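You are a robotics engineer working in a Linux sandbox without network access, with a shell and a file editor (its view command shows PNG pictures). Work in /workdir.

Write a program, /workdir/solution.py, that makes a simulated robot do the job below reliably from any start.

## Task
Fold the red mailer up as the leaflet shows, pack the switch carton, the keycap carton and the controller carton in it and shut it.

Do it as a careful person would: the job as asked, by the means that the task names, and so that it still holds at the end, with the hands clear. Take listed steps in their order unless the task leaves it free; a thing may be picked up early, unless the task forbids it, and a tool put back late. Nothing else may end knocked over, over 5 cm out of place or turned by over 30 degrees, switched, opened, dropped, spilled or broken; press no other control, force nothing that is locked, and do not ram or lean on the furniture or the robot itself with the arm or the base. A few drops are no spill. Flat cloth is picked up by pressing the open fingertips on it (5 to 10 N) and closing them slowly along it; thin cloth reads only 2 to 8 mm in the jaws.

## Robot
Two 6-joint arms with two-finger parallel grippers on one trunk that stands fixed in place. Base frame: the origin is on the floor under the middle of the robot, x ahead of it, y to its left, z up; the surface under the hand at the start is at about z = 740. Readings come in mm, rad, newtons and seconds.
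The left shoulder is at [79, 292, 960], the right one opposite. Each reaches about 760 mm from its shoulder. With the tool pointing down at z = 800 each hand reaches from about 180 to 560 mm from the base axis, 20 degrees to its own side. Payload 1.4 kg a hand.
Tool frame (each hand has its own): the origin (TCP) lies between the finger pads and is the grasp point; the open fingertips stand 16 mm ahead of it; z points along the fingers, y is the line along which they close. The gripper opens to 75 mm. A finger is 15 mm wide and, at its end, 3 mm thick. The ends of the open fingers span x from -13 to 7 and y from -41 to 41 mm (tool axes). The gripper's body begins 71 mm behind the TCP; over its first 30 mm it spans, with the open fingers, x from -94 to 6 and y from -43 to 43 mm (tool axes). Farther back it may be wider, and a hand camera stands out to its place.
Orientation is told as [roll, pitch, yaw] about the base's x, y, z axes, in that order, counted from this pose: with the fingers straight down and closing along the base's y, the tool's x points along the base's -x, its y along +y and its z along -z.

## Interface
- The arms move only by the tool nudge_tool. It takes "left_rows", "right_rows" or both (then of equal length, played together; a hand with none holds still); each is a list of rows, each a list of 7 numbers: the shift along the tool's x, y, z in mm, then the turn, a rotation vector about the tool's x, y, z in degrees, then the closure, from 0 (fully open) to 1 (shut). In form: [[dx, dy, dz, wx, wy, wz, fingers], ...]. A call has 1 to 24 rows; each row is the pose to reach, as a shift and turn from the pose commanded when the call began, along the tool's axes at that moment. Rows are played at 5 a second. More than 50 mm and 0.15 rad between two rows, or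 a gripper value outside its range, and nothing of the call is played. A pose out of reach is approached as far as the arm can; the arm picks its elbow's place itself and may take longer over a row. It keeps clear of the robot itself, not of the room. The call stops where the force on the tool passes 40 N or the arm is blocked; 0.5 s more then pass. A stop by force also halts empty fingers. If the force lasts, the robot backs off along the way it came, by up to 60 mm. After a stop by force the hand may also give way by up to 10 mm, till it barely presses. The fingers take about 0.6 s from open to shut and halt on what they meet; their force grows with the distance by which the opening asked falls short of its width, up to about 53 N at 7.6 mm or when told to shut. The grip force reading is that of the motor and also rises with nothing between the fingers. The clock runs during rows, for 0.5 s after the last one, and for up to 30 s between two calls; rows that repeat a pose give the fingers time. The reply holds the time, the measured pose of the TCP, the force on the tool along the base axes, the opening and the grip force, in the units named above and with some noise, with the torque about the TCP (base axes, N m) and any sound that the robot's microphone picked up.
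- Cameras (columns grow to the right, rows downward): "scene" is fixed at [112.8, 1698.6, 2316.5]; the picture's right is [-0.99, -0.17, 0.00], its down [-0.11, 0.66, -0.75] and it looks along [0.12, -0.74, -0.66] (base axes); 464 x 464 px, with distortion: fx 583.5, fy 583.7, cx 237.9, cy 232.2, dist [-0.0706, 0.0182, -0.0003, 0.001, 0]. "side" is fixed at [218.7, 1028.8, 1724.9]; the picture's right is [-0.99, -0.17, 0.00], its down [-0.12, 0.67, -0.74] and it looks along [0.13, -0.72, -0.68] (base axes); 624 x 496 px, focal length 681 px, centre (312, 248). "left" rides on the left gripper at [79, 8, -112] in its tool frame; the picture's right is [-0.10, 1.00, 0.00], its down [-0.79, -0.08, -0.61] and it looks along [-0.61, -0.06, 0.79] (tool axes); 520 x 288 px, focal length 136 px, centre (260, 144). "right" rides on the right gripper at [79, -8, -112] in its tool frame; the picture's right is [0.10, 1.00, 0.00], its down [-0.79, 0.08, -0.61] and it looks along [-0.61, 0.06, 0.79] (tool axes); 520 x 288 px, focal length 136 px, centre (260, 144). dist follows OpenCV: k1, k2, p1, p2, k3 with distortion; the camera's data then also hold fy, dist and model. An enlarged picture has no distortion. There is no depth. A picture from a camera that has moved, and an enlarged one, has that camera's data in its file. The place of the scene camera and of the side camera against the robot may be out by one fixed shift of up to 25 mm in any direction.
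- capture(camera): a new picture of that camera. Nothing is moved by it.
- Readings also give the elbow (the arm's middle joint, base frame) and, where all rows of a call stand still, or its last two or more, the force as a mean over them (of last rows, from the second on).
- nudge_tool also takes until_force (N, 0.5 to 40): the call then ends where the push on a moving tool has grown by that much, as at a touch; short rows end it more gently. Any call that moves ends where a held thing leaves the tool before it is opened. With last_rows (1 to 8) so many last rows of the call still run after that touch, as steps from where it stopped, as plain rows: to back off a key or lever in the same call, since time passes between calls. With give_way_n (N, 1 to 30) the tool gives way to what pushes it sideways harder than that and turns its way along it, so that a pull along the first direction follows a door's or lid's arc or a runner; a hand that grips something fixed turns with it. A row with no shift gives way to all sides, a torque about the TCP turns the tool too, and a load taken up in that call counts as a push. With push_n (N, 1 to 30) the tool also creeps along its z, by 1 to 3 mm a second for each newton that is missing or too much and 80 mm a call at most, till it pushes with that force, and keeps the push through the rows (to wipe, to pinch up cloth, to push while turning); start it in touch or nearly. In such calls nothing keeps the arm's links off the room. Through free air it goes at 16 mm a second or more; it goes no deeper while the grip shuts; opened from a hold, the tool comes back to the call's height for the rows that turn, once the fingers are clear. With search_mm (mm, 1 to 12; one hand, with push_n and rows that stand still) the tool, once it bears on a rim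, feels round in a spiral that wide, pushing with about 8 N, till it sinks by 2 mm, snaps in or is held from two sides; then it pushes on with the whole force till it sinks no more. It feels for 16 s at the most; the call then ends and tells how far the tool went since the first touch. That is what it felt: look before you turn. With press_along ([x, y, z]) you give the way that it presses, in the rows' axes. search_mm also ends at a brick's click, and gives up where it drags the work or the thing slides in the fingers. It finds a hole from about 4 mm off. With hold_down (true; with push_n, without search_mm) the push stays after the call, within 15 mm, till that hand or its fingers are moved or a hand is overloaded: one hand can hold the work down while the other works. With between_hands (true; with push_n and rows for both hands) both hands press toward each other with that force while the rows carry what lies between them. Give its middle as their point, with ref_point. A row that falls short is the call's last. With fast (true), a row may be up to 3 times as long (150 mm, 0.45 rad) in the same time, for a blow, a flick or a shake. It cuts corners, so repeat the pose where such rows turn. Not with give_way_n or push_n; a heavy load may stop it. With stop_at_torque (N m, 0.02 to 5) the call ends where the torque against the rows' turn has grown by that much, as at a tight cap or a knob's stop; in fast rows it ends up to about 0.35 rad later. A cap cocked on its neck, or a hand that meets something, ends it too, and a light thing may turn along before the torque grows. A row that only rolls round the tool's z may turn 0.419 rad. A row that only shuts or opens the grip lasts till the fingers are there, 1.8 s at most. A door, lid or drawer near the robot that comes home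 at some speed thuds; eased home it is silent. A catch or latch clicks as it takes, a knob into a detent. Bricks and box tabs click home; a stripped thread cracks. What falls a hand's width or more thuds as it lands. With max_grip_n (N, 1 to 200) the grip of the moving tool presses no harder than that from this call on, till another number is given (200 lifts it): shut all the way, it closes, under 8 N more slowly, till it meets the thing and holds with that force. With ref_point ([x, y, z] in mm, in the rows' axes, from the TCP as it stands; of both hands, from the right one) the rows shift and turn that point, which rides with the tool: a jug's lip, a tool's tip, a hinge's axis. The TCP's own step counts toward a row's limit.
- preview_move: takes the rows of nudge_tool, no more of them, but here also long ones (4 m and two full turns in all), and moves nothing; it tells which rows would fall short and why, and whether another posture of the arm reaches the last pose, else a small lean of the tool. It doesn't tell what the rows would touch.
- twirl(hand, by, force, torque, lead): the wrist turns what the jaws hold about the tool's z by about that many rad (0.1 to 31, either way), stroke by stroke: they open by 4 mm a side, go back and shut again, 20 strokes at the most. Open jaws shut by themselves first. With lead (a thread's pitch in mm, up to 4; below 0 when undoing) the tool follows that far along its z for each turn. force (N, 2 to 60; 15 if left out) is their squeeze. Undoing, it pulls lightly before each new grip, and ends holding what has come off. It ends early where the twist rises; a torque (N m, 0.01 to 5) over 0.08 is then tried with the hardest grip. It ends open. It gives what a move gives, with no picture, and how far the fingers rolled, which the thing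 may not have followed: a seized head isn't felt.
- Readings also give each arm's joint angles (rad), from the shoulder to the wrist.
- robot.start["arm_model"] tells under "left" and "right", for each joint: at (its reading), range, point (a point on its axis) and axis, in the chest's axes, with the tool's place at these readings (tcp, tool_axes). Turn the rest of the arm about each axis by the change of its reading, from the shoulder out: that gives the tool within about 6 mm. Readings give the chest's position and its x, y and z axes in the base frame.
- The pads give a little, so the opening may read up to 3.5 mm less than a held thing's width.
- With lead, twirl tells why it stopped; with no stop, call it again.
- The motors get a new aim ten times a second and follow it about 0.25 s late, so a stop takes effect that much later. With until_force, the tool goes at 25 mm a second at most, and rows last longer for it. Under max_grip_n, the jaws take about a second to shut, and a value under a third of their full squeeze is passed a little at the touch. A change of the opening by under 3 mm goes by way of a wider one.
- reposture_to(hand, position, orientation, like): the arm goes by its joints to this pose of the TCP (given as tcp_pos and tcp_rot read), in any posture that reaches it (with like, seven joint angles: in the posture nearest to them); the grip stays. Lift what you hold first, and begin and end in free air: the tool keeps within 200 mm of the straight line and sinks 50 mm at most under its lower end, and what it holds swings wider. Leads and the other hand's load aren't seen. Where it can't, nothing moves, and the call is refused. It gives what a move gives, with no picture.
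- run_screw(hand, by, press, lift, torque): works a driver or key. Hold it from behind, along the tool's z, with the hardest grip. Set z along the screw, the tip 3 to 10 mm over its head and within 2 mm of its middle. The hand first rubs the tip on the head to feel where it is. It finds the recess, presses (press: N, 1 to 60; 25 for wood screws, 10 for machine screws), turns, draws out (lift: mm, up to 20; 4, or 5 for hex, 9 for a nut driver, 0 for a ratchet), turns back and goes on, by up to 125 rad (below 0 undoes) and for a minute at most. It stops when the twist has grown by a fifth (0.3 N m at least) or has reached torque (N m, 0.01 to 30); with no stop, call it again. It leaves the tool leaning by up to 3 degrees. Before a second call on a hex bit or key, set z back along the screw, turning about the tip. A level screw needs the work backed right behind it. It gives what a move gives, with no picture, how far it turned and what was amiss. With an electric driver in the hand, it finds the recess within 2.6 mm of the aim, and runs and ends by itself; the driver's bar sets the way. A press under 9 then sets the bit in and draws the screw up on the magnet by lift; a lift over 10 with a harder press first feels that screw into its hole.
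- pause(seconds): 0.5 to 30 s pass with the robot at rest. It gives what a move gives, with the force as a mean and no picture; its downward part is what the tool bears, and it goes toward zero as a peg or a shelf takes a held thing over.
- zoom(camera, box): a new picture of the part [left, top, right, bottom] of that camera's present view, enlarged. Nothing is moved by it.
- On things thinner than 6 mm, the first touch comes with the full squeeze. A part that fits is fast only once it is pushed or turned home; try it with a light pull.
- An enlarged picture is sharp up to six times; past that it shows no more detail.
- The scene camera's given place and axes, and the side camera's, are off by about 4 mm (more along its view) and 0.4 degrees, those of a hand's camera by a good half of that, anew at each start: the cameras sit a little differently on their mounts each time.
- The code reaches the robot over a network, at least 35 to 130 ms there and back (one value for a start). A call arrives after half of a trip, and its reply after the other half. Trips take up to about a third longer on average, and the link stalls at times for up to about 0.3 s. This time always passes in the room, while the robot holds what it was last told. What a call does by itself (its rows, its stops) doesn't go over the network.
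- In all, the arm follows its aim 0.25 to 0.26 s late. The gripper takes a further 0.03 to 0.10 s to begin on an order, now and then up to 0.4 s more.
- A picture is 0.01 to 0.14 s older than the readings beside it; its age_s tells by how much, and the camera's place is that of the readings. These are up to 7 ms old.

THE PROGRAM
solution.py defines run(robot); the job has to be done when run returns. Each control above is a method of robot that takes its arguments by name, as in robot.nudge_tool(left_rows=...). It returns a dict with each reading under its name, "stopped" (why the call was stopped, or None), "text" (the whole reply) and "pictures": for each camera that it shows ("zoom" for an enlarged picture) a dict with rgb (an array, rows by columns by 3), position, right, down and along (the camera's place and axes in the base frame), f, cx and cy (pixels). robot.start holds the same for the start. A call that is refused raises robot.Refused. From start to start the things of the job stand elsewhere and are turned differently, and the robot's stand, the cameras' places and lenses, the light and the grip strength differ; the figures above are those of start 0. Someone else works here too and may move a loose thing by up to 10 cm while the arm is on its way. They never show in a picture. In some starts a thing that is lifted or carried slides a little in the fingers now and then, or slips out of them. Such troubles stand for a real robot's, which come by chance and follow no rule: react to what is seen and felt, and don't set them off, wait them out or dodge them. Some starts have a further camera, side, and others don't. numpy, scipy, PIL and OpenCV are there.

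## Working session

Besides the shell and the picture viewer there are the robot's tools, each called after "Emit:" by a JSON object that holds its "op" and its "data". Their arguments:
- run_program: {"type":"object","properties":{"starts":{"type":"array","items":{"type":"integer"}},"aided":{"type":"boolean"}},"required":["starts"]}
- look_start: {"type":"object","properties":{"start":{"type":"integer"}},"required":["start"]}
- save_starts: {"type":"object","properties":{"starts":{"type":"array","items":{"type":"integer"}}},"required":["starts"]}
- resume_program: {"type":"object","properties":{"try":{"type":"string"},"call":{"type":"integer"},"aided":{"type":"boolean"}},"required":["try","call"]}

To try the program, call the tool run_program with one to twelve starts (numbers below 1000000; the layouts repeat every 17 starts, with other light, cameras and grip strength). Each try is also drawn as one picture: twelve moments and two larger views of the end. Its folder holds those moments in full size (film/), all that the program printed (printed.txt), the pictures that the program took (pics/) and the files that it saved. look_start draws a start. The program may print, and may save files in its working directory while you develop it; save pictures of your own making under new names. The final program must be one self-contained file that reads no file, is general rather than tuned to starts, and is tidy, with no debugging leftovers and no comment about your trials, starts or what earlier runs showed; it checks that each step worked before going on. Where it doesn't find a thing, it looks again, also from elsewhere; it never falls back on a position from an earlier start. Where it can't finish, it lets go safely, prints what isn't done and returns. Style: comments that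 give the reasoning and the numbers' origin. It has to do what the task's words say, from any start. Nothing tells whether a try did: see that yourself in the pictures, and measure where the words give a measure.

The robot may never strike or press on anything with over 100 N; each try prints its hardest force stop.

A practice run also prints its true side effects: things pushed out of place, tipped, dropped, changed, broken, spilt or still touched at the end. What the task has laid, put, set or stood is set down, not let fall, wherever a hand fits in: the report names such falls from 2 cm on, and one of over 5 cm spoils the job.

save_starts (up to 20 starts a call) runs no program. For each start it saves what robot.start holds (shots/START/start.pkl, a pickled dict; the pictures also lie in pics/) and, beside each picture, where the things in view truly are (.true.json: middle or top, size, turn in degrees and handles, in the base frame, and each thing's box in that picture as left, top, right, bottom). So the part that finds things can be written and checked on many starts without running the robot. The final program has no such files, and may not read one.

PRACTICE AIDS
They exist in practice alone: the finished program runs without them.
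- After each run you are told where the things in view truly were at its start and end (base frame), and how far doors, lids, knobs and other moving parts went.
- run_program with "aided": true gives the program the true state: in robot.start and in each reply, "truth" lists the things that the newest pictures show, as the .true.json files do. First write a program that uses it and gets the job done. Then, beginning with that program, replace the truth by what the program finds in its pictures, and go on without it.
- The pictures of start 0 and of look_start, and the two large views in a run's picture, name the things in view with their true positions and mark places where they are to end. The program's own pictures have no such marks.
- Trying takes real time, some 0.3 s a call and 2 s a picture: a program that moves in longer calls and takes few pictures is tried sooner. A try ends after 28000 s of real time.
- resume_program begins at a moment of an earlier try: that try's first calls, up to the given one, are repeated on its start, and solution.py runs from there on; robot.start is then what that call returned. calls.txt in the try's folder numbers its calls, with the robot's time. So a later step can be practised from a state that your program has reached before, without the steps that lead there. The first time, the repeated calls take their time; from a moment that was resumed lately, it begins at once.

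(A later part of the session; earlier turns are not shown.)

View /workdir/pics/m.png

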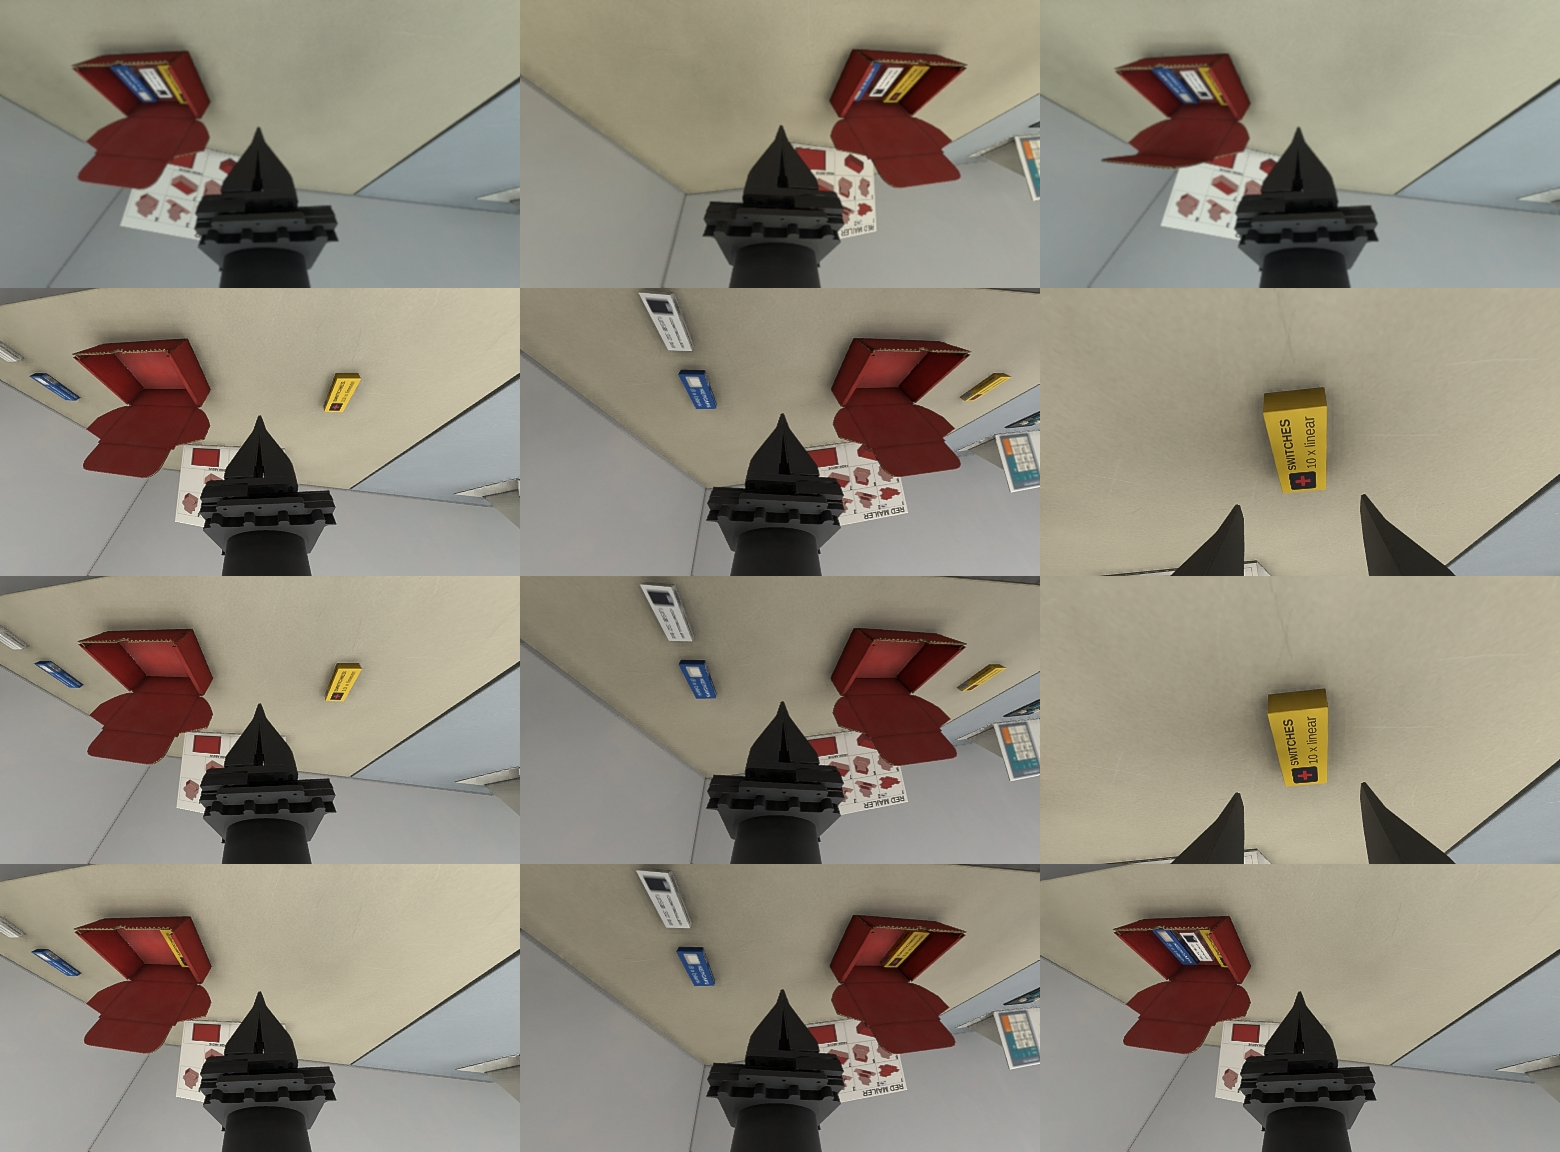

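Emit:
{"op": "run_program", "data": {"starts": [315,316,317,318,319,320,321,322]}}

```text
start 315: the program ran to its end; ended at 615 s after 318 calls; force stops 0; side effects: none; picture: runs/104_start315/film.png
truly, at the start (base frame, mm): red mailer middle [262.0, 40.0, 741.0], turned -91.0 degrees; switch carton middle [326.0, 309.0, 749.0], turned -44.0 degrees; red mailer inside top [266.0, 40.0, 743.0], turned -91.0 degrees; keycap carton middle [530.0, -195.0, 748.0], turned -87.0 degrees; controller carton middle [358.0, -159.0, 748.0], turned 40.0 degrees; red mailer right outer wall middle [260.0, -82.0, 741.0], turned to -0.0 degrees (shut 90.0, open 0.0); red mailer right wall top middle [259.0, -115.0, 741.0], turned to -0.0 degrees (shut 90.0, open 0.0); red mailer right inner wall middle [258.0, -146.0, 741.0], turned to -0.0 degrees (shut 90.0, open 0.0); red mailer right front ear middle [181.0, -71.0, 741.0], turned to -0.0 degrees (shut 90.0, open 0.0); red mailer right back ear middle [339.0, -74.0, 741.0], turned to 0.0 degrees (shut 90.0, open 0.0); red mailer left outer wall middle [264.0, 162.0, 741.0], turned to -0.0 degrees (shut 90.0, open 0.0); red mailer left wall top middle [265.0, 195.0, 741.0], turned to -0.0 degrees (shut 90.0, open 0.0); red mailer left back ear middle [343.0, 151.0, 741.0], turned to 0.0 degrees (shut 90.0, open 0.0); red mailer left inner wall middle [266.0, 226.0, 741.0], turned to -0.0 degrees (shut 90.0, open 0.0); red mailer front wall middle [182.0, 42.0, 741.0], turned to 0.0 degrees (shut 90.0, open 0.0); red mailer back wall middle [343.0, 38.0, 741.0], turned to -0.0 degrees (shut 90.0, open 0.0)
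truly, at the end (base frame, mm): red mailer middle [445.0, 2.0, 741.0], turned -89.0 degrees; switch carton middle [443.0, 56.0, 752.0], turned 2.0 degrees; red mailer inside top [449.0, 2.0, 743.0], turned -89.0 degrees; keycap carton middle [446.0, -50.0, 751.0], turned -177.0 degrees; controller carton middle [448.0, 6.0, 751.0], turned 2.0 degrees; red mailer left wall top middle [443.0, 92.0, 800.0], turned to 88.2 degrees (shut 90.0, open 0.0); red mailer right wall top middle [447.0, -88.0, 799.0], turned to 94.6 degrees (shut 90.0, open 0.0); red mailer right front ear middle [415.0, -89.0, 771.0], turned to 89.4 degrees (shut 90.0, open 0.0); red mailer left outer wall middle [443.0, 95.0, 771.0], turned to 89.5 degrees (shut 90.0, open 0.0); red mailer right outer wall middle [447.0, -92.0, 771.0], turned to 89.6 degrees (shut 90.0, open 0.0); red mailer left front ear middle [411.0, 91.0, 771.0], turned to 89.4 degrees (shut 90.0, open 0.0); red mailer left inner wall middle [443.0, 88.0, 772.0], turned to 91.1 degrees (shut 90.0, open 0.0); red mailer right lid wing middle [448.0, -81.0, 776.0], turned to 87.7 degrees (shut 90.0, open 0.0); red mailer right inner wall middle [447.0, -85.0, 771.0], turned to 85.8 degrees (shut 90.0, open 0.0); red mailer left lid wing middle [444.0, 84.0, 776.0], turned to 88.9 degrees (shut 90.0, open 0.0); red mailer left back ear middle [471.0, 92.0, 769.0], turned to 89.4 degrees (shut 90.0, open 0.0)
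truly, parts that move: red mailer right outer wall turns from 90 (shut) to 0 (open) degrees: -0 at the start, -0.1 to 90.4 on the way, 89.6 at the end; red mailer right wall top turns from 90 (shut) to 0 (open) degrees: -0 at the start, -0.2 to 94.7 on the way, 94.6 at the end; red mailer right inner wall turns from 90 (shut) to 0 (open) degrees: -0 at the start, -0 to 108.4 on the way, 85.8 at the end; red mailer right front ear turns from 90 (shut) to 0 (open) degrees: -0 at the start, -14.1 to 151.2 on the way, 89.4 at the end; red mailer right back ear turns from 90 (shut) to 0 (open) degrees: 0 at the start, -7 to 141.8 on the way, 89.5 at the end; red mailer left outer wall turns from 90 (shut) to 0 (open) degrees: -0 at the start, -0.1 to 90.4 on the way, 89.5 at the end; red mailer left wall top turns from 90 (shut) to 0 (open) degrees: -0 at the start, -0.2 to 96.3 on the way, 88.2 at the end; red mailer left back ear turns from 90 (shut) to 0 (open) degrees: 0 at the start, -7 to 143.8 on the way, 89.4 at the end
The mailer is folded, packed and shut.

start 316: the program ran to its end; ended at 607 s after 312 calls; force stops 0; side effects: none; picture: runs/104_start316/film.png
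truly, at the start (base frame, mm): red mailer middle [297.0, -37.0, 741.0], turned -95.0 degrees; switch carton middle [447.0, 299.0, 749.0], turned 53.0 degrees; red mailer inside top [301.0, -38.0, 743.0], turned -95.0 degrees; keycap carton middle [494.0, -269.0, 748.0], turned 56.0 degrees; controller carton middle [220.0, -316.0, 748.0], turned 38.0 degrees; red mailer left outer wall middle [308.0, 85.0, 741.0], turned to -0.0 degrees (shut 90.0, open 0.0); red mailer left front ear middle [229.0, 82.0, 741.0], turned to -0.0 degrees (shut 90.0, open 0.0); red mailer left wall top middle [311.0, 117.0, 741.0], turned to -0.0 degrees (shut 90.0, open 0.0); red mailer front wall middle [217.0, -30.0, 741.0], turned to 0.0 degrees (shut 90.0, open 0.0); red mailer left inner wall middle [314.0, 148.0, 741.0], turned to -0.0 degrees (shut 90.0, open 0.0); red mailer right inner wall middle [279.0, -223.0, 741.0], turned to -0.0 degrees (shut 90.0, open 0.0); red mailer right back ear middle [365.0, -157.0, 741.0], turned to 0.0 degrees (shut 90.0, open 0.0); red mailer left back ear middle [386.0, 67.0, 741.0], turned to 0.0 degrees (shut 90.0, open 0.0); red mailer right wall top middle [282.0, -192.0, 741.0], turned to -0.0 degrees (shut 90.0, open 0.0); red mailer right lid wing middle [446.0, -155.0, 741.0], turned to 0.0 degrees (shut 90.0, open 0.0); red mailer right outer wall middle [285.0, -159.0, 741.0], turned to -0.0 degrees (shut 90.0, open 0.0)
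truly, at the end (base frame, mm): red mailer middle [437.0, -8.0, 741.0], turned -91.0 degrees; switch carton middle [441.0, 48.0, 752.0], turned -2.0 degrees; red mailer inside top [441.0, -8.0, 743.0], turned -91.0 degrees; keycap carton middle [436.0, -58.0, 751.0], turned 0.0 degrees; controller carton middle [433.0, -5.0, 751.0], turned 0.0 degrees; red mailer left wall top middle [438.0, 82.0, 800.0], turned to 86.8 degrees (shut 90.0, open 0.0); red mailer right wall top middle [436.0, -98.0, 799.0], turned to 92.1 degrees (shut 90.0, open 0.0); red mailer left outer wall middle [438.0, 86.0, 771.0], turned to 89.5 degrees (shut 90.0, open 0.0); red mailer left front ear middle [407.0, 83.0, 771.0], turned to 89.4 degrees (shut 90.0, open 0.0); red mailer right front ear middle [404.0, -98.0, 771.0], turned to 89.4 degrees (shut 90.0, open 0.0); red mailer right outer wall middle [436.0, -101.0, 771.0], turned to 89.5 degrees (shut 90.0, open 0.0); red mailer left inner wall middle [438.0, 79.0, 772.0], turned to 92.5 degrees (shut 90.0, open 0.0); red mailer left lid wing middle [439.0, 75.0, 776.0], turned to 88.9 degrees (shut 90.0, open 0.0); red mailer right inner wall middle [436.0, -94.0, 771.0], turned to 87.5 degrees (shut 90.0, open 0.0); red mailer right lid wing middle [437.0, -90.0, 776.0], turned to 88.5 degrees (shut 90.0, open 0.0); red mailer left back ear middle [467.0, 82.0, 769.0], turned to 89.4 degrees (shut 90.0, open 0.0)
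truly, parts that move: red mailer left outer wall turns from 90 (shut) to 0 (open) degrees: -0 at the start, -0.1 to 90.4 on the way, 89.5 at the end; red mailer left front ear turns from 90 (shut) to 0 (open) degrees: -0 at the start, -11.4 to 149.2 on the way, 89.4 at the end; red mailer left wall top turns from 90 (shut) to 0 (open) degrees: -0 at the start, -0.2 to 92.7 on the way, 86.8 at the end; red mailer front wall turns from 90 (shut) to 0 (open) degrees: 0 at the start, 0 to 140.3 on the way, 84.3 at the end; red mailer left inner wall turns from 90 (shut) to 0 (open) degrees: -0 at the start, -0.1 to 110 on the way, 92.5 at the end; red mailer right inner wall turns from 90 (shut) to 0 (open) degrees: -0 at the start, -0 to 110.5 on the way, 87.5 at the end; red mailer right back ear turns from 90 (shut) to 0 (open) degrees: 0 at the start, -5.9 to 140.9 on the way, 89.4 at the end; red mailer left back ear turns from 90 (shut) to 0 (open) degrees: 0 at the start, -5.9 to 140.2 on the way, 89.4 at the end
The mailer is folded, packed and shut.

start 317: the program ran to its end; ended at 631 s after 322 calls; force stops 0; side effects: none; picture: runs/104_start317/film.png
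truly, at the start (base frame, mm): red mailer middle [285.0, 44.0, 741.0], turned -85.0 degrees; switch carton middle [415.0, 351.0, 749.0], turned -142.0 degrees; red mailer inside top [289.0, 45.0, 743.0], turned -85.0 degrees; keycap carton middle [401.0, -231.0, 748.0], turned -123.0 degrees; controller carton middle [402.0, -333.0, 748.0], turned -132.0 degrees; red mailer back wall middle [366.0, 51.0, 741.0], turned to -0.0 degrees (shut 90.0, open 0.0); red mailer left back ear middle [355.0, 163.0, 741.0], turned to 0.0 degrees (shut 90.0, open 0.0); red mailer left outer wall middle [275.0, 167.0, 741.0], turned to -0.0 degrees (shut 90.0, open 0.0); red mailer left wall top middle [272.0, 199.0, 741.0], turned to -0.0 degrees (shut 90.0, open 0.0); red mailer front wall middle [205.0, 38.0, 741.0], turned to 0.0 degrees (shut 90.0, open 0.0); red mailer lid middle [444.0, 58.0, 741.0], turned to -0.0 degrees (shut 90.0, open 0.0); red mailer left lid wing middle [436.0, 160.0, 741.0], turned to 0.0 degrees (shut 90.0, open 0.0); red mailer left front ear middle [197.0, 150.0, 741.0], turned to -0.0 degrees (shut 90.0, open 0.0); red mailer left inner wall middle [270.0, 230.0, 741.0], turned to -0.0 degrees (shut 90.0, open 0.0); red mailer right back ear middle [373.0, -61.0, 741.0], turned to 0.0 degrees (shut 90.0, open 0.0); red mailer right outer wall middle [295.0, -78.0, 741.0], turned to -0.0 degrees (shut 90.0, open 0.0)
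truly, at the end (base frame, mm): red mailer middle [444.0, 5.0, 741.0], turned -87.0 degrees; switch carton middle [441.0, 57.0, 752.0], turned -177.0 degrees; red mailer inside top [448.0, 5.0, 743.0], turned -87.0 degrees; keycap carton middle [447.0, -48.0, 751.0], turned -176.0 degrees; controller carton middle [422.0, -130.0, 748.0], turned 179.0 degrees; red mailer right wall top middle [448.0, -85.0, 799.0], turned to 94.3 degrees (shut 90.0, open 0.0); red mailer left wall top middle [439.0, 95.0, 800.0], turned to 87.0 degrees (shut 90.0, open 0.0); red mailer right front ear middle [417.0, -87.0, 771.0], turned to 89.4 degrees (shut 90.0, open 0.0); red mailer right outer wall middle [449.0, -88.0, 771.0], turned to 89.6 degrees (shut 90.0, open 0.0); red mailer left outer wall middle [439.0, 98.0, 771.0], turned to 89.5 degrees (shut 90.0, open 0.0); red mailer left front ear middle [408.0, 93.0, 771.0], turned to 89.4 degrees (shut 90.0, open 0.0); red mailer right lid wing middle [449.0, -77.0, 776.0], turned to 88.4 degrees (shut 90.0, open 0.0); red mailer right inner wall middle [448.0, -82.0, 771.0], turned to 85.4 degrees (shut 90.0, open 0.0); red mailer left inner wall middle [439.0, 91.0, 772.0], turned to 92.3 degrees (shut 90.0, open 0.0); red mailer left lid wing middle [441.0, 87.0, 776.0], turned to 88.9 degrees (shut 90.0, open 0.0); red mailer left back ear middle [468.0, 96.0, 769.0], turned to 89.4 degrees (shut 90.0, open 0.0)
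truly, parts that move: red mailer back wall turns from 90 (shut) to 0 (open) degrees: -0 at the start, -0 to 91.3 on the way, 91.3 at the end; red mailer left back ear turns from 90 (shut) to 0 (open) degrees: 0 at the start, -6.7 to 140.2 on the way, 89.4 at the end; red mailer left outer wall turns from 90 (shut) to 0 (open) degrees: -0 at the start, -0.1 to 90.4 on the way, 89.5 at the end; red mailer left wall top turns from 90 (shut) to 0 (open) degrees: -0 at the start, -0.2 to 95.3 on the way, 87 at the end; red mailer front wall turns from 90 (shut) to 0 (open) degrees: 0 at the start, 0 to 141.7 on the way, 84.9 at the end; red mailer lid turns from 90 (shut) to 0 (open) degrees: -0 at the start, -1.8 to 91.4 on the way, 91.3 at the end; red mailer left lid wing turns from 90 (shut) to 0 (open) degrees: 0 at the start, -0.1 to 90.1 on the way, 88.9 at the end; red mailer left front ear turns from 90 (shut) to 0 (open) degrees: -0 at the start, -14.4 to 149.8 on the way, 89.4 at the end
While trying to pack the controller carton: stopped in row 10 (right hand): the held thing left the tool; the commanded pose is now the measured one
While putting the controller carton back: the controller carton slipped out
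The mailer is folded, packed and shut.

start 318: the program ran to its end; ended at 650 s after 324 calls; force stops 0; side effects: none; picture: runs/104_start318/film.png
truly, at the start (base frame, mm): red mailer middle [363.0, 6.0, 741.0], turned -132.0 degrees; switch carton middle [469.0, 347.0, 749.0], turned -4.0 degrees; red mailer inside top [366.0, 3.0, 743.0], turned -132.0 degrees; keycap carton middle [483.0, -300.0, 748.0], turned -73.0 degrees; controller carton middle [387.0, -328.0, 748.0], turned -169.0 degrees; red mailer front wall middle [304.0, 60.0, 741.0], turned to 0.0 degrees (shut 90.0, open 0.0); red mailer right front ear middle [229.0, -24.0, 741.0], turned to -0.0 degrees (shut 90.0, open 0.0); red mailer right inner wall middle [238.0, -132.0, 741.0], turned to -0.0 degrees (shut 90.0, open 0.0); red mailer right back ear middle [346.0, -131.0, 741.0], turned to 0.0 degrees (shut 90.0, open 0.0); red mailer right wall top middle [259.0, -109.0, 741.0], turned to -0.0 degrees (shut 90.0, open 0.0); red mailer left front ear middle [381.0, 142.0, 741.0], turned to -0.0 degrees (shut 90.0, open 0.0); red mailer right outer wall middle [281.0, -85.0, 741.0], turned to -0.0 degrees (shut 90.0, open 0.0); red mailer right lid wing middle [412.0, -178.0, 741.0], turned to 0.0 degrees (shut 90.0, open 0.0); red mailer left outer wall middle [446.0, 96.0, 741.0], turned to -0.0 degrees (shut 90.0, open 0.0); red mailer back wall middle [423.0, -49.0, 741.0], turned to -0.0 degrees (shut 90.0, open 0.0); red mailer left wall top middle [468.0, 120.0, 741.0], turned to -0.0 degrees (shut 90.0, open 0.0)
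truly, at the end (base frame, mm): red mailer middle [444.0, 4.0, 741.0], turned -88.0 degrees; switch carton middle [441.0, 56.0, 752.0], turned 1.0 degrees; red mailer inside top [448.0, 4.0, 743.0], turned -88.0 degrees; controller carton middle [441.0, 4.0, 751.0], turned -178.0 degrees; red mailer right wall top middle [447.0, -86.0, 799.0], turned to 94.4 degrees (shut 90.0, open 0.0); red mailer left wall top middle [440.0, 94.0, 800.0], turned to 86.2 degrees (shut 90.0, open 0.0); red mailer right front ear middle [416.0, -88.0, 771.0], turned to 89.4 degrees (shut 90.0, open 0.0); red mailer right outer wall middle [448.0, -90.0, 771.0], turned to 89.6 degrees (shut 90.0, open 0.0); red mailer left outer wall middle [440.0, 97.0, 771.0], turned to 89.5 degrees (shut 90.0, open 0.0); red mailer left front ear middle [409.0, 93.0, 771.0], turned to 89.4 degrees (shut 90.0, open 0.0); red mailer right lid wing middle [448.0, -79.0, 776.0], turned to 88.3 degrees (shut 90.0, open 0.0); red mailer right inner wall middle [447.0, -83.0, 771.0], turned to 85.4 degrees (shut 90.0, open 0.0); red mailer left inner wall middle [440.0, 90.0, 772.0], turned to 93.1 degrees (shut 90.0, open 0.0); red mailer left lid wing middle [442.0, 86.0, 776.0], turned to 88.9 degrees (shut 90.0, open 0.0); red mailer right back ear middle [476.0, -85.0, 769.0], turned to 89.5 degrees (shut 90.0, open 0.0); red mailer left back ear middle [469.0, 95.0, 769.0], turned to 89.4 degrees (shut 90.0, open 0.0)
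truly, parts that move: red mailer front wall turns from 90 (shut) to 0 (open) degrees: 0 at the start, 0 to 141.1 on the way, 84.9 at the end; red mailer right front ear turns from 90 (shut) to 0 (open) degrees: -0 at the start, -13.1 to 149.4 on the way, 89.4 at the end; red mailer right inner wall turns from 90 (shut) to 0 (open) degrees: -0 at the start, -0 to 110.9 on the way, 85.4 at the end; red mailer right back ear turns from 90 (shut) to 0 (open) degrees: 0 at the start, -6.7 to 143.2 on the way, 89.5 at the end; red mailer right wall top turns from 90 (shut) to 0 (open) degrees: -0 at the start, -0.2 to 94.4 on the way, 94.4 at the end; red mailer left front ear turns from 90 (shut) to 0 (open) degrees: -0 at the start, -13.1 to 147.7 on the way, 89.4 at the end; red mailer right outer wall turns from 90 (shut) to 0 (open) degrees: -0 at the start, -0 to 90.4 on the way, 89.6 at the end; red mailer right lid wing turns from 90 (shut) to 0 (open) degrees: 0 at the start, 0 to 90.1 on the way, 88.3 at the end
The mailer is folded, packed and shut.

start 319: the program ran to its end; ended at 660 s after 324 calls; force stops 0; side effects: none; picture: runs/104_start319/film.png
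truly, at the start (base frame, mm): red mailer middle [303.0, 30.0, 741.0], turned -76.0 degrees; switch carton middle [605.0, 250.0, 749.0], turned 71.0 degrees; red mailer inside top [307.0, 31.0, 743.0], turned -76.0 degrees; keycap carton middle [465.0, -274.0, 748.0], turned 127.0 degrees; controller carton middle [263.0, -231.0, 748.0], turned -102.0 degrees; red mailer right inner wall middle [349.0, -150.0, 741.0], turned to -0.0 degrees (shut 90.0, open 0.0); red mailer right wall top middle [341.0, -120.0, 741.0], turned to -0.0 degrees (shut 90.0, open 0.0); red mailer left outer wall middle [273.0, 149.0, 741.0], turned to -0.0 degrees (shut 90.0, open 0.0); red mailer left back ear middle [352.0, 159.0, 741.0], turned to 0.0 degrees (shut 90.0, open 0.0); red mailer left wall top middle [265.0, 180.0, 741.0], turned to -0.0 degrees (shut 90.0, open 0.0); red mailer right outer wall middle [333.0, -89.0, 741.0], turned to -0.0 degrees (shut 90.0, open 0.0); red mailer left inner wall middle [257.0, 211.0, 741.0], turned to -0.0 degrees (shut 90.0, open 0.0); red mailer back wall middle [381.0, 50.0, 741.0], turned to -0.0 degrees (shut 90.0, open 0.0); red mailer right back ear middle [407.0, -59.0, 741.0], turned to 0.0 degrees (shut 90.0, open 0.0); red mailer left front ear middle [199.0, 120.0, 741.0], turned to -0.0 degrees (shut 90.0, open 0.0); red mailer right front ear middle [254.0, -98.0, 741.0], turned to -0.0 degrees (shut 90.0, open 0.0)
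truly, at the end (base frame, mm): red mailer middle [428.0, -1.0, 741.0], turned -89.0 degrees; switch carton middle [429.0, 51.0, 752.0], turned 1.0 degrees; red mailer inside top [432.0, -1.0, 743.0], turned -89.0 degrees; keycap carton middle [428.0, -55.0, 751.0], turned -175.0 degrees; controller carton middle [431.0, 0.0, 751.0], turned -178.0 degrees; red mailer left wall top middle [426.0, 89.0, 800.0], turned to 86.6 degrees (shut 90.0, open 0.0); red mailer right wall top middle [430.0, -91.0, 799.0], turned to 92.6 degrees (shut 90.0, open 0.0); red mailer left outer wall middle [426.0, 92.0, 771.0], turned to 89.5 degrees (shut 90.0, open 0.0); red mailer right outer wall middle [430.0, -95.0, 771.0], turned to 89.5 degrees (shut 90.0, open 0.0); red mailer right front ear middle [398.0, -92.0, 771.0], turned to 89.4 degrees (shut 90.0, open 0.0); red mailer left front ear middle [394.0, 88.0, 771.0], turned to 89.4 degrees (shut 90.0, open 0.0); red mailer left inner wall middle [426.0, 85.0, 772.0], turned to 92.7 degrees (shut 90.0, open 0.0); red mailer left lid wing middle [427.0, 81.0, 776.0], turned to 88.9 degrees (shut 90.0, open 0.0); red mailer right lid wing middle [431.0, -84.0, 776.0], turned to 88.5 degrees (shut 90.0, open 0.0); red mailer right inner wall middle [430.0, -88.0, 771.0], turned to 87.1 degrees (shut 90.0, open 0.0); red mailer left back ear middle [455.0, 90.0, 769.0], turned to 89.4 degrees (shut 90.0, open 0.0)
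truly, parts that move: red mailer right inner wall turns from 90 (shut) to 0 (open) degrees: -0 at the start, -0 to 111.3 on the way, 87.1 at the end; red mailer right wall top turns from 90 (shut) to 0 (open) degrees: -0 at the start, -0.2 to 92.6 on the way, 92.6 at the end; red mailer left outer wall turns from 90 (shut) to 0 (open) degrees: -0 at the start, -0.1 to 90.4 on the way, 89.5 at the end; red mailer left back ear turns from 90 (shut) to 0 (open) degrees: 0 at the start, -6.7 to 139 on the way, 89.4 at the end; red mailer left wall top turns from 90 (shut) to 0 (open) degrees: -0 at the start, -0.2 to 93.4 on the way, 86.6 at the end; red mailer right outer wall turns from 90 (shut) to 0 (open) degrees: -0 at the start, -0.1 to 90.4 on the way, 89.5 at the end; red mailer left inner wall turns from 90 (shut) to 0 (open) degrees: -0 at the start, -0.1 to 112.3 on the way, 92.7 at the end; red mailer back wall turns from 90 (shut) to 0 (open) degrees: -0 at the start, -0 to 91.3 on the way, 91.3 at the end
The mailer is folded, packed and shut.

start 320: the program ran to its end; ended at 639 s after 324 calls; force stops 0; side effects: none; picture: runs/104_start320/film.png
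truly, at the start (base frame, mm): red mailer middle [320.0, -44.0, 741.0], turned -111.0 degrees; switch carton middle [536.0, 284.0, 749.0], turned 168.0 degrees; red mailer inside top [324.0, -45.0, 743.0], turned -111.0 degrees; keycap carton middle [541.0, -280.0, 748.0], turned -1.0 degrees; controller carton middle [357.0, -327.0, 748.0], turned -106.0 degrees; red mailer left front ear middle [288.0, 90.0, 741.0], turned to -0.0 degrees (shut 90.0, open 0.0); red mailer left outer wall middle [365.0, 70.0, 741.0], turned to -0.0 degrees (shut 90.0, open 0.0); red mailer right back ear middle [353.0, -177.0, 741.0], turned to 0.0 degrees (shut 90.0, open 0.0); red mailer left wall top middle [377.0, 100.0, 741.0], turned to -0.0 degrees (shut 90.0, open 0.0); red mailer right lid wing middle [432.0, -198.0, 741.0], turned to 0.0 degrees (shut 90.0, open 0.0); red mailer left inner wall middle [388.0, 130.0, 741.0], turned to -0.0 degrees (shut 90.0, open 0.0); red mailer right wall top middle [264.0, -188.0, 741.0], turned to -0.0 degrees (shut 90.0, open 0.0); red mailer right outer wall middle [276.0, -158.0, 741.0], turned to -0.0 degrees (shut 90.0, open 0.0); red mailer right inner wall middle [253.0, -217.0, 741.0], turned to -0.0 degrees (shut 90.0, open 0.0); red mailer left back ear middle [435.0, 32.0, 741.0], turned to 0.0 degrees (shut 90.0, open 0.0); red mailer front wall middle [246.0, -15.0, 741.0], turned to 0.0 degrees (shut 90.0, open 0.0)
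truly, at the end (base frame, mm): red mailer middle [438.0, 8.0, 741.0], turned -87.0 degrees; switch carton middle [435.0, 59.0, 752.0], turned -177.0 degrees; red mailer inside top [442.0, 9.0, 743.0], turned -87.0 degrees; keycap carton middle [443.0, -44.0, 751.0], turned 4.0 degrees; controller carton middle [437.0, 10.0, 751.0], turned -177.0 degrees; red mailer left wall top middle [433.0, 98.0, 800.0], turned to 86.5 degrees (shut 90.0, open 0.0); red mailer right wall top middle [443.0, -82.0, 800.0], turned to 90.1 degrees (shut 90.0, open 0.0); red mailer right front ear middle [411.0, -83.0, 771.0], turned to 89.4 degrees (shut 90.0, open 0.0); red mailer left outer wall middle [433.0, 102.0, 771.0], turned to 89.5 degrees (shut 90.0, open 0.0); red mailer right outer wall middle [443.0, -85.0, 771.0], turned to 89.6 degrees (shut 90.0, open 0.0); red mailer left front ear middle [401.0, 97.0, 771.0], turned to 89.4 degrees (shut 90.0, open 0.0); red mailer left inner wall middle [433.0, 95.0, 772.0], turned to 92.8 degrees (shut 90.0, open 0.0); red mailer right inner wall middle [443.0, -78.0, 771.0], turned to 90.4 degrees (shut 90.0, open 0.0); red mailer left lid wing middle [435.0, 91.0, 776.0], turned to 88.9 degrees (shut 90.0, open 0.0); red mailer right lid wing middle [444.0, -74.0, 776.0], turned to 87.7 degrees (shut 90.0, open 0.0); red mailer left back ear middle [462.0, 100.0, 769.0], turned to 89.4 degrees (shut 90.0, open 0.0)
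truly, parts that move: red mailer left front ear turns from 90 (shut) to 0 (open) degrees: -0 at the start, -11.4 to 145.4 on the way, 89.4 at the end; red mailer left outer wall turns from 90 (shut) to 0 (open) degrees: -0 at the start, -0.1 to 90.4 on the way, 89.5 at the end; red mailer right back ear turns from 90 (shut) to 0 (open) degrees: 0 at the start, -6.8 to 141.5 on the way, 89.5 at the end; red mailer left wall top turns from 90 (shut) to 0 (open) degrees: -0 at the start, -0.2 to 92.3 on the way, 86.5 at the end; red mailer right lid wing turns from 90 (shut) to 0 (open) degrees: 0 at the start, 0 to 91.2 on the way, 87.7 at the end; red mailer left inner wall turns from 90 (shut) to 0 (open) degrees: -0 at the start, -0 to 111.1 on the way, 92.8 at the end; red mailer right wall top turns from 90 (shut) to 0 (open) degrees: -0 at the start, -0.2 to 91.2 on the way, 90.1 at the end; red mailer right outer wall turns from 90 (shut) to 0 (open) degrees: -0 at the start, -0 to 90.4 on the way, 89.6 at the end
The mailer is folded, packed and shut.

start 321: the program ran to its end; ended at 669 s after 325 calls; force stops 0; side effects: none; picture: runs/104_start321/film.png
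truly, at the start (base frame, mm): red mailer middle [411.0, 97.0, 741.0], turned -89.0 degrees; switch carton middle [637.0, 331.0, 749.0], turned -59.0 degrees; red mailer inside top [415.0, 97.0, 743.0], turned -89.0 degrees; keycap carton middle [496.0, -133.0, 748.0], turned 67.0 degrees; controller carton middle [586.0, -184.0, 748.0], turned 20.0 degrees; red mailer left front ear middle [329.0, 207.0, 741.0], turned to -0.0 degrees (shut 90.0, open 0.0); red mailer left outer wall middle [408.0, 219.0, 741.0], turned to -0.0 degrees (shut 90.0, open 0.0); red mailer left wall top middle [407.0, 252.0, 741.0], turned to -0.0 degrees (shut 90.0, open 0.0); red mailer left inner wall middle [406.0, 283.0, 741.0], turned to -0.0 degrees (shut 90.0, open 0.0); red mailer left back ear middle [487.0, 211.0, 741.0], turned to 0.0 degrees (shut 90.0, open 0.0); red mailer front wall middle [331.0, 95.0, 741.0], turned to 0.0 degrees (shut 90.0, open 0.0); red mailer right front ear middle [334.0, -18.0, 741.0], turned to -0.0 degrees (shut 90.0, open 0.0); red mailer back wall middle [491.0, 99.0, 741.0], turned to -0.0 degrees (shut 90.0, open 0.0); red mailer right wall top middle [415.0, -58.0, 741.0], turned to -0.0 degrees (shut 90.0, open 0.0); red mailer right inner wall middle [415.0, -90.0, 741.0], turned to -0.0 degrees (shut 90.0, open 0.0); red mailer right outer wall middle [414.0, -26.0, 741.0], turned to -0.0 degrees (shut 90.0, open 0.0)
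truly, at the end (base frame, mm): red mailer middle [437.0, 7.0, 741.0], turned -88.0 degrees; switch carton middle [435.0, 59.0, 752.0], turned 0.0 degrees; red mailer inside top [441.0, 7.0, 743.0], turned -88.0 degrees; keycap carton middle [438.0, -46.0, 751.0], turned 5.0 degrees; controller carton middle [433.0, 8.0, 751.0], turned 3.0 degrees; red mailer left wall top middle [433.0, 97.0, 800.0], turned to 86.7 degrees (shut 90.0, open 0.0); red mailer right wall top middle [440.0, -83.0, 799.0], turned to 94.7 degrees (shut 90.0, open 0.0); red mailer left outer wall middle [433.0, 100.0, 771.0], turned to 89.5 degrees (shut 90.0, open 0.0); red mailer right front ear middle [409.0, -84.0, 771.0], turned to 89.4 degrees (shut 90.0, open 0.0); red mailer right outer wall middle [440.0, -86.0, 771.0], turned to 89.6 degrees (shut 90.0, open 0.0); red mailer left front ear middle [402.0, 96.0, 771.0], turned to 89.4 degrees (shut 90.0, open 0.0); red mailer left inner wall middle [434.0, 93.0, 772.0], turned to 92.6 degrees (shut 90.0, open 0.0); red mailer left lid wing middle [435.0, 89.0, 776.0], turned to 88.9 degrees (shut 90.0, open 0.0); red mailer right lid wing middle [441.0, -76.0, 776.0], turned to 88.3 degrees (shut 90.0, open 0.0); red mailer right inner wall middle [440.0, -80.0, 771.0], turned to 85.2 degrees (shut 90.0, open 0.0); red mailer left back ear middle [462.0, 98.0, 769.0], turned to 89.4 degrees (shut 90.0, open 0.0)
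truly, parts that move: red mailer left front ear turns from 90 (shut) to 0 (open) degrees: -0 at the start, -13 to 152.9 on the way, 89.4 at the end; red mailer left outer wall turns from 90 (shut) to 0 (open) degrees: -0 at the start, -0.1 to 90.4 on the way, 89.5 at the end; red mailer left wall top turns from 90 (shut) to 0 (open) degrees: -0 at the start, -0.2 to 95.3 on the way, 86.7 at the end; red mailer left inner wall turns from 90 (shut) to 0 (open) degrees: -0 at the start, -0 to 109 on the way, 92.6 at the end; red mailer left back ear turns from 90 (shut) to 0 (open) degrees: 0 at the start, -6.7 to 142.9 on the way, 89.4 at the end; red mailer front wall turns from 90 (shut) to 0 (open) degrees: 0 at the start, 0 to 141 on the way, 85 at the end; red mailer right front ear turns from 90 (shut) to 0 (open) degrees: -0 at the start, -13 to 150.6 on the way, 89.4 at the end; red mailer back wall turns from 90 (shut) to 0 (open) degrees: -0 at the start, -0 to 91.3 on the way, 91.3 at the end
The mailer is folded, packed and shut.

start 322: the program ran to its end; ended at 622 s after 316 calls; force stops 0; side effects: none; picture: runs/104_start322/film.png
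truly, at the start (base frame, mm): red mailer middle [352.0, 54.0, 741.0], turned -105.0 degrees; switch carton middle [611.0, 299.0, 749.0], turned -78.0 degrees; red mailer inside top [356.0, 53.0, 743.0], turned -105.0 degrees; keycap carton middle [521.0, -307.0, 748.0], turned 53.0 degrees; controller carton middle [425.0, -283.0, 748.0], turned 36.0 degrees; red mailer left outer wall middle [384.0, 172.0, 741.0], turned to -0.0 degrees (shut 90.0, open 0.0); red mailer left wall top middle [392.0, 203.0, 741.0], turned to -0.0 degrees (shut 90.0, open 0.0); red mailer left front ear middle [305.0, 183.0, 741.0], turned to -0.0 degrees (shut 90.0, open 0.0); red mailer left inner wall middle [400.0, 234.0, 741.0], turned to -0.0 degrees (shut 90.0, open 0.0); red mailer left back ear middle [457.0, 142.0, 741.0], turned to 0.0 degrees (shut 90.0, open 0.0); red mailer right inner wall middle [303.0, -126.0, 741.0], turned to -0.0 degrees (shut 90.0, open 0.0); red mailer front wall middle [274.0, 75.0, 741.0], turned to 0.0 degrees (shut 90.0, open 0.0); red mailer right wall top middle [311.0, -96.0, 741.0], turned to -0.0 degrees (shut 90.0, open 0.0); red mailer right outer wall middle [320.0, -65.0, 741.0], turned to -0.0 degrees (shut 90.0, open 0.0); red mailer back wall middle [430.0, 33.0, 741.0], turned to -0.0 degrees (shut 90.0, open 0.0); red mailer right back ear middle [399.0, -75.0, 741.0], turned to 0.0 degrees (shut 90.0, open 0.0)
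truly, at the end (base frame, mm): red mailer middle [447.0, 0.0, 741.0], turned -88.0 degrees; switch carton middle [447.0, 53.0, 752.0], turned 1.0 degrees; keycap carton middle [448.0, -54.0, 751.0], turned 4.0 degrees; controller carton middle [445.0, -1.0, 751.0], turned 4.0 degrees; red mailer right wall top middle [450.0, -90.0, 799.0], turned to 93.3 degrees (shut 90.0, open 0.0); red mailer left wall top middle [443.0, 91.0, 800.0], turned to 85.8 degrees (shut 90.0, open 0.0); red mailer right front ear middle [419.0, -91.0, 771.0], turned to 89.4 degrees (shut 90.0, open 0.0); red mailer right outer wall middle [451.0, -93.0, 771.0], turned to 89.6 degrees (shut 90.0, open 0.0); red mailer left outer wall middle [443.0, 94.0, 771.0], turned to 89.5 degrees (shut 90.0, open 0.0); red mailer left front ear middle [411.0, 89.0, 771.0], turned to 89.4 degrees (shut 90.0, open 0.0); red mailer right inner wall middle [450.0, -87.0, 771.0], turned to 87.1 degrees (shut 90.0, open 0.0); red mailer left inner wall middle [443.0, 87.0, 772.0], turned to 93.5 degrees (shut 90.0, open 0.0); red mailer left lid wing middle [444.0, 83.0, 776.0], turned to 88.9 degrees (shut 90.0, open 0.0); red mailer right back ear middle [479.0, -89.0, 769.0], turned to 89.5 degrees (shut 90.0, open 0.0); red mailer left back ear middle [471.0, 92.0, 769.0], turned to 89.4 degrees (shut 90.0, open 0.0); red mailer lid middle [447.0, 0.0, 797.0], turned to 91.3 degrees (shut 90.0, open 0.0)
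truly, parts that move: red mailer left outer wall turns from 90 (shut) to 0 (open) degrees: -0 at the start, -0.1 to 90.4 on the way, 89.5 at the end; red mailer left wall top turns from 90 (shut) to 0 (open) degrees: -0 at the start, -0.2 to 95.9 on the way, 85.8 at the end; red mailer left front ear turns from 90 (shut) to 0 (open) degrees: -0 at the start, -14.4 to 148.9 on the way, 89.4 at the end; red mailer left inner wall turns from 90 (shut) to 0 (open) degrees: -0 at the start, -0 to 111.3 on the way, 93.5 at the end; red mailer left back ear turns from 90 (shut) to 0 (open) degrees: 0 at the start, -5.5 to 140.5 on the way, 89.4 at the end; red mailer right inner wall turns from 90 (shut) to 0 (open) degrees: -0 at the start, -0 to 111.2 on the way, 87.1 at the end; red mailer front wall turns from 90 (shut) to 0 (open) degrees: 0 at the start, 0 to 141.7 on the way, 84.6 at the end; red mailer right wall top turns from 90 (shut) to 0 (open) degrees: -0 at the start, -0.1 to 95 on the way, 93.3 at the end
The mailer is folded, packed and shut.
```

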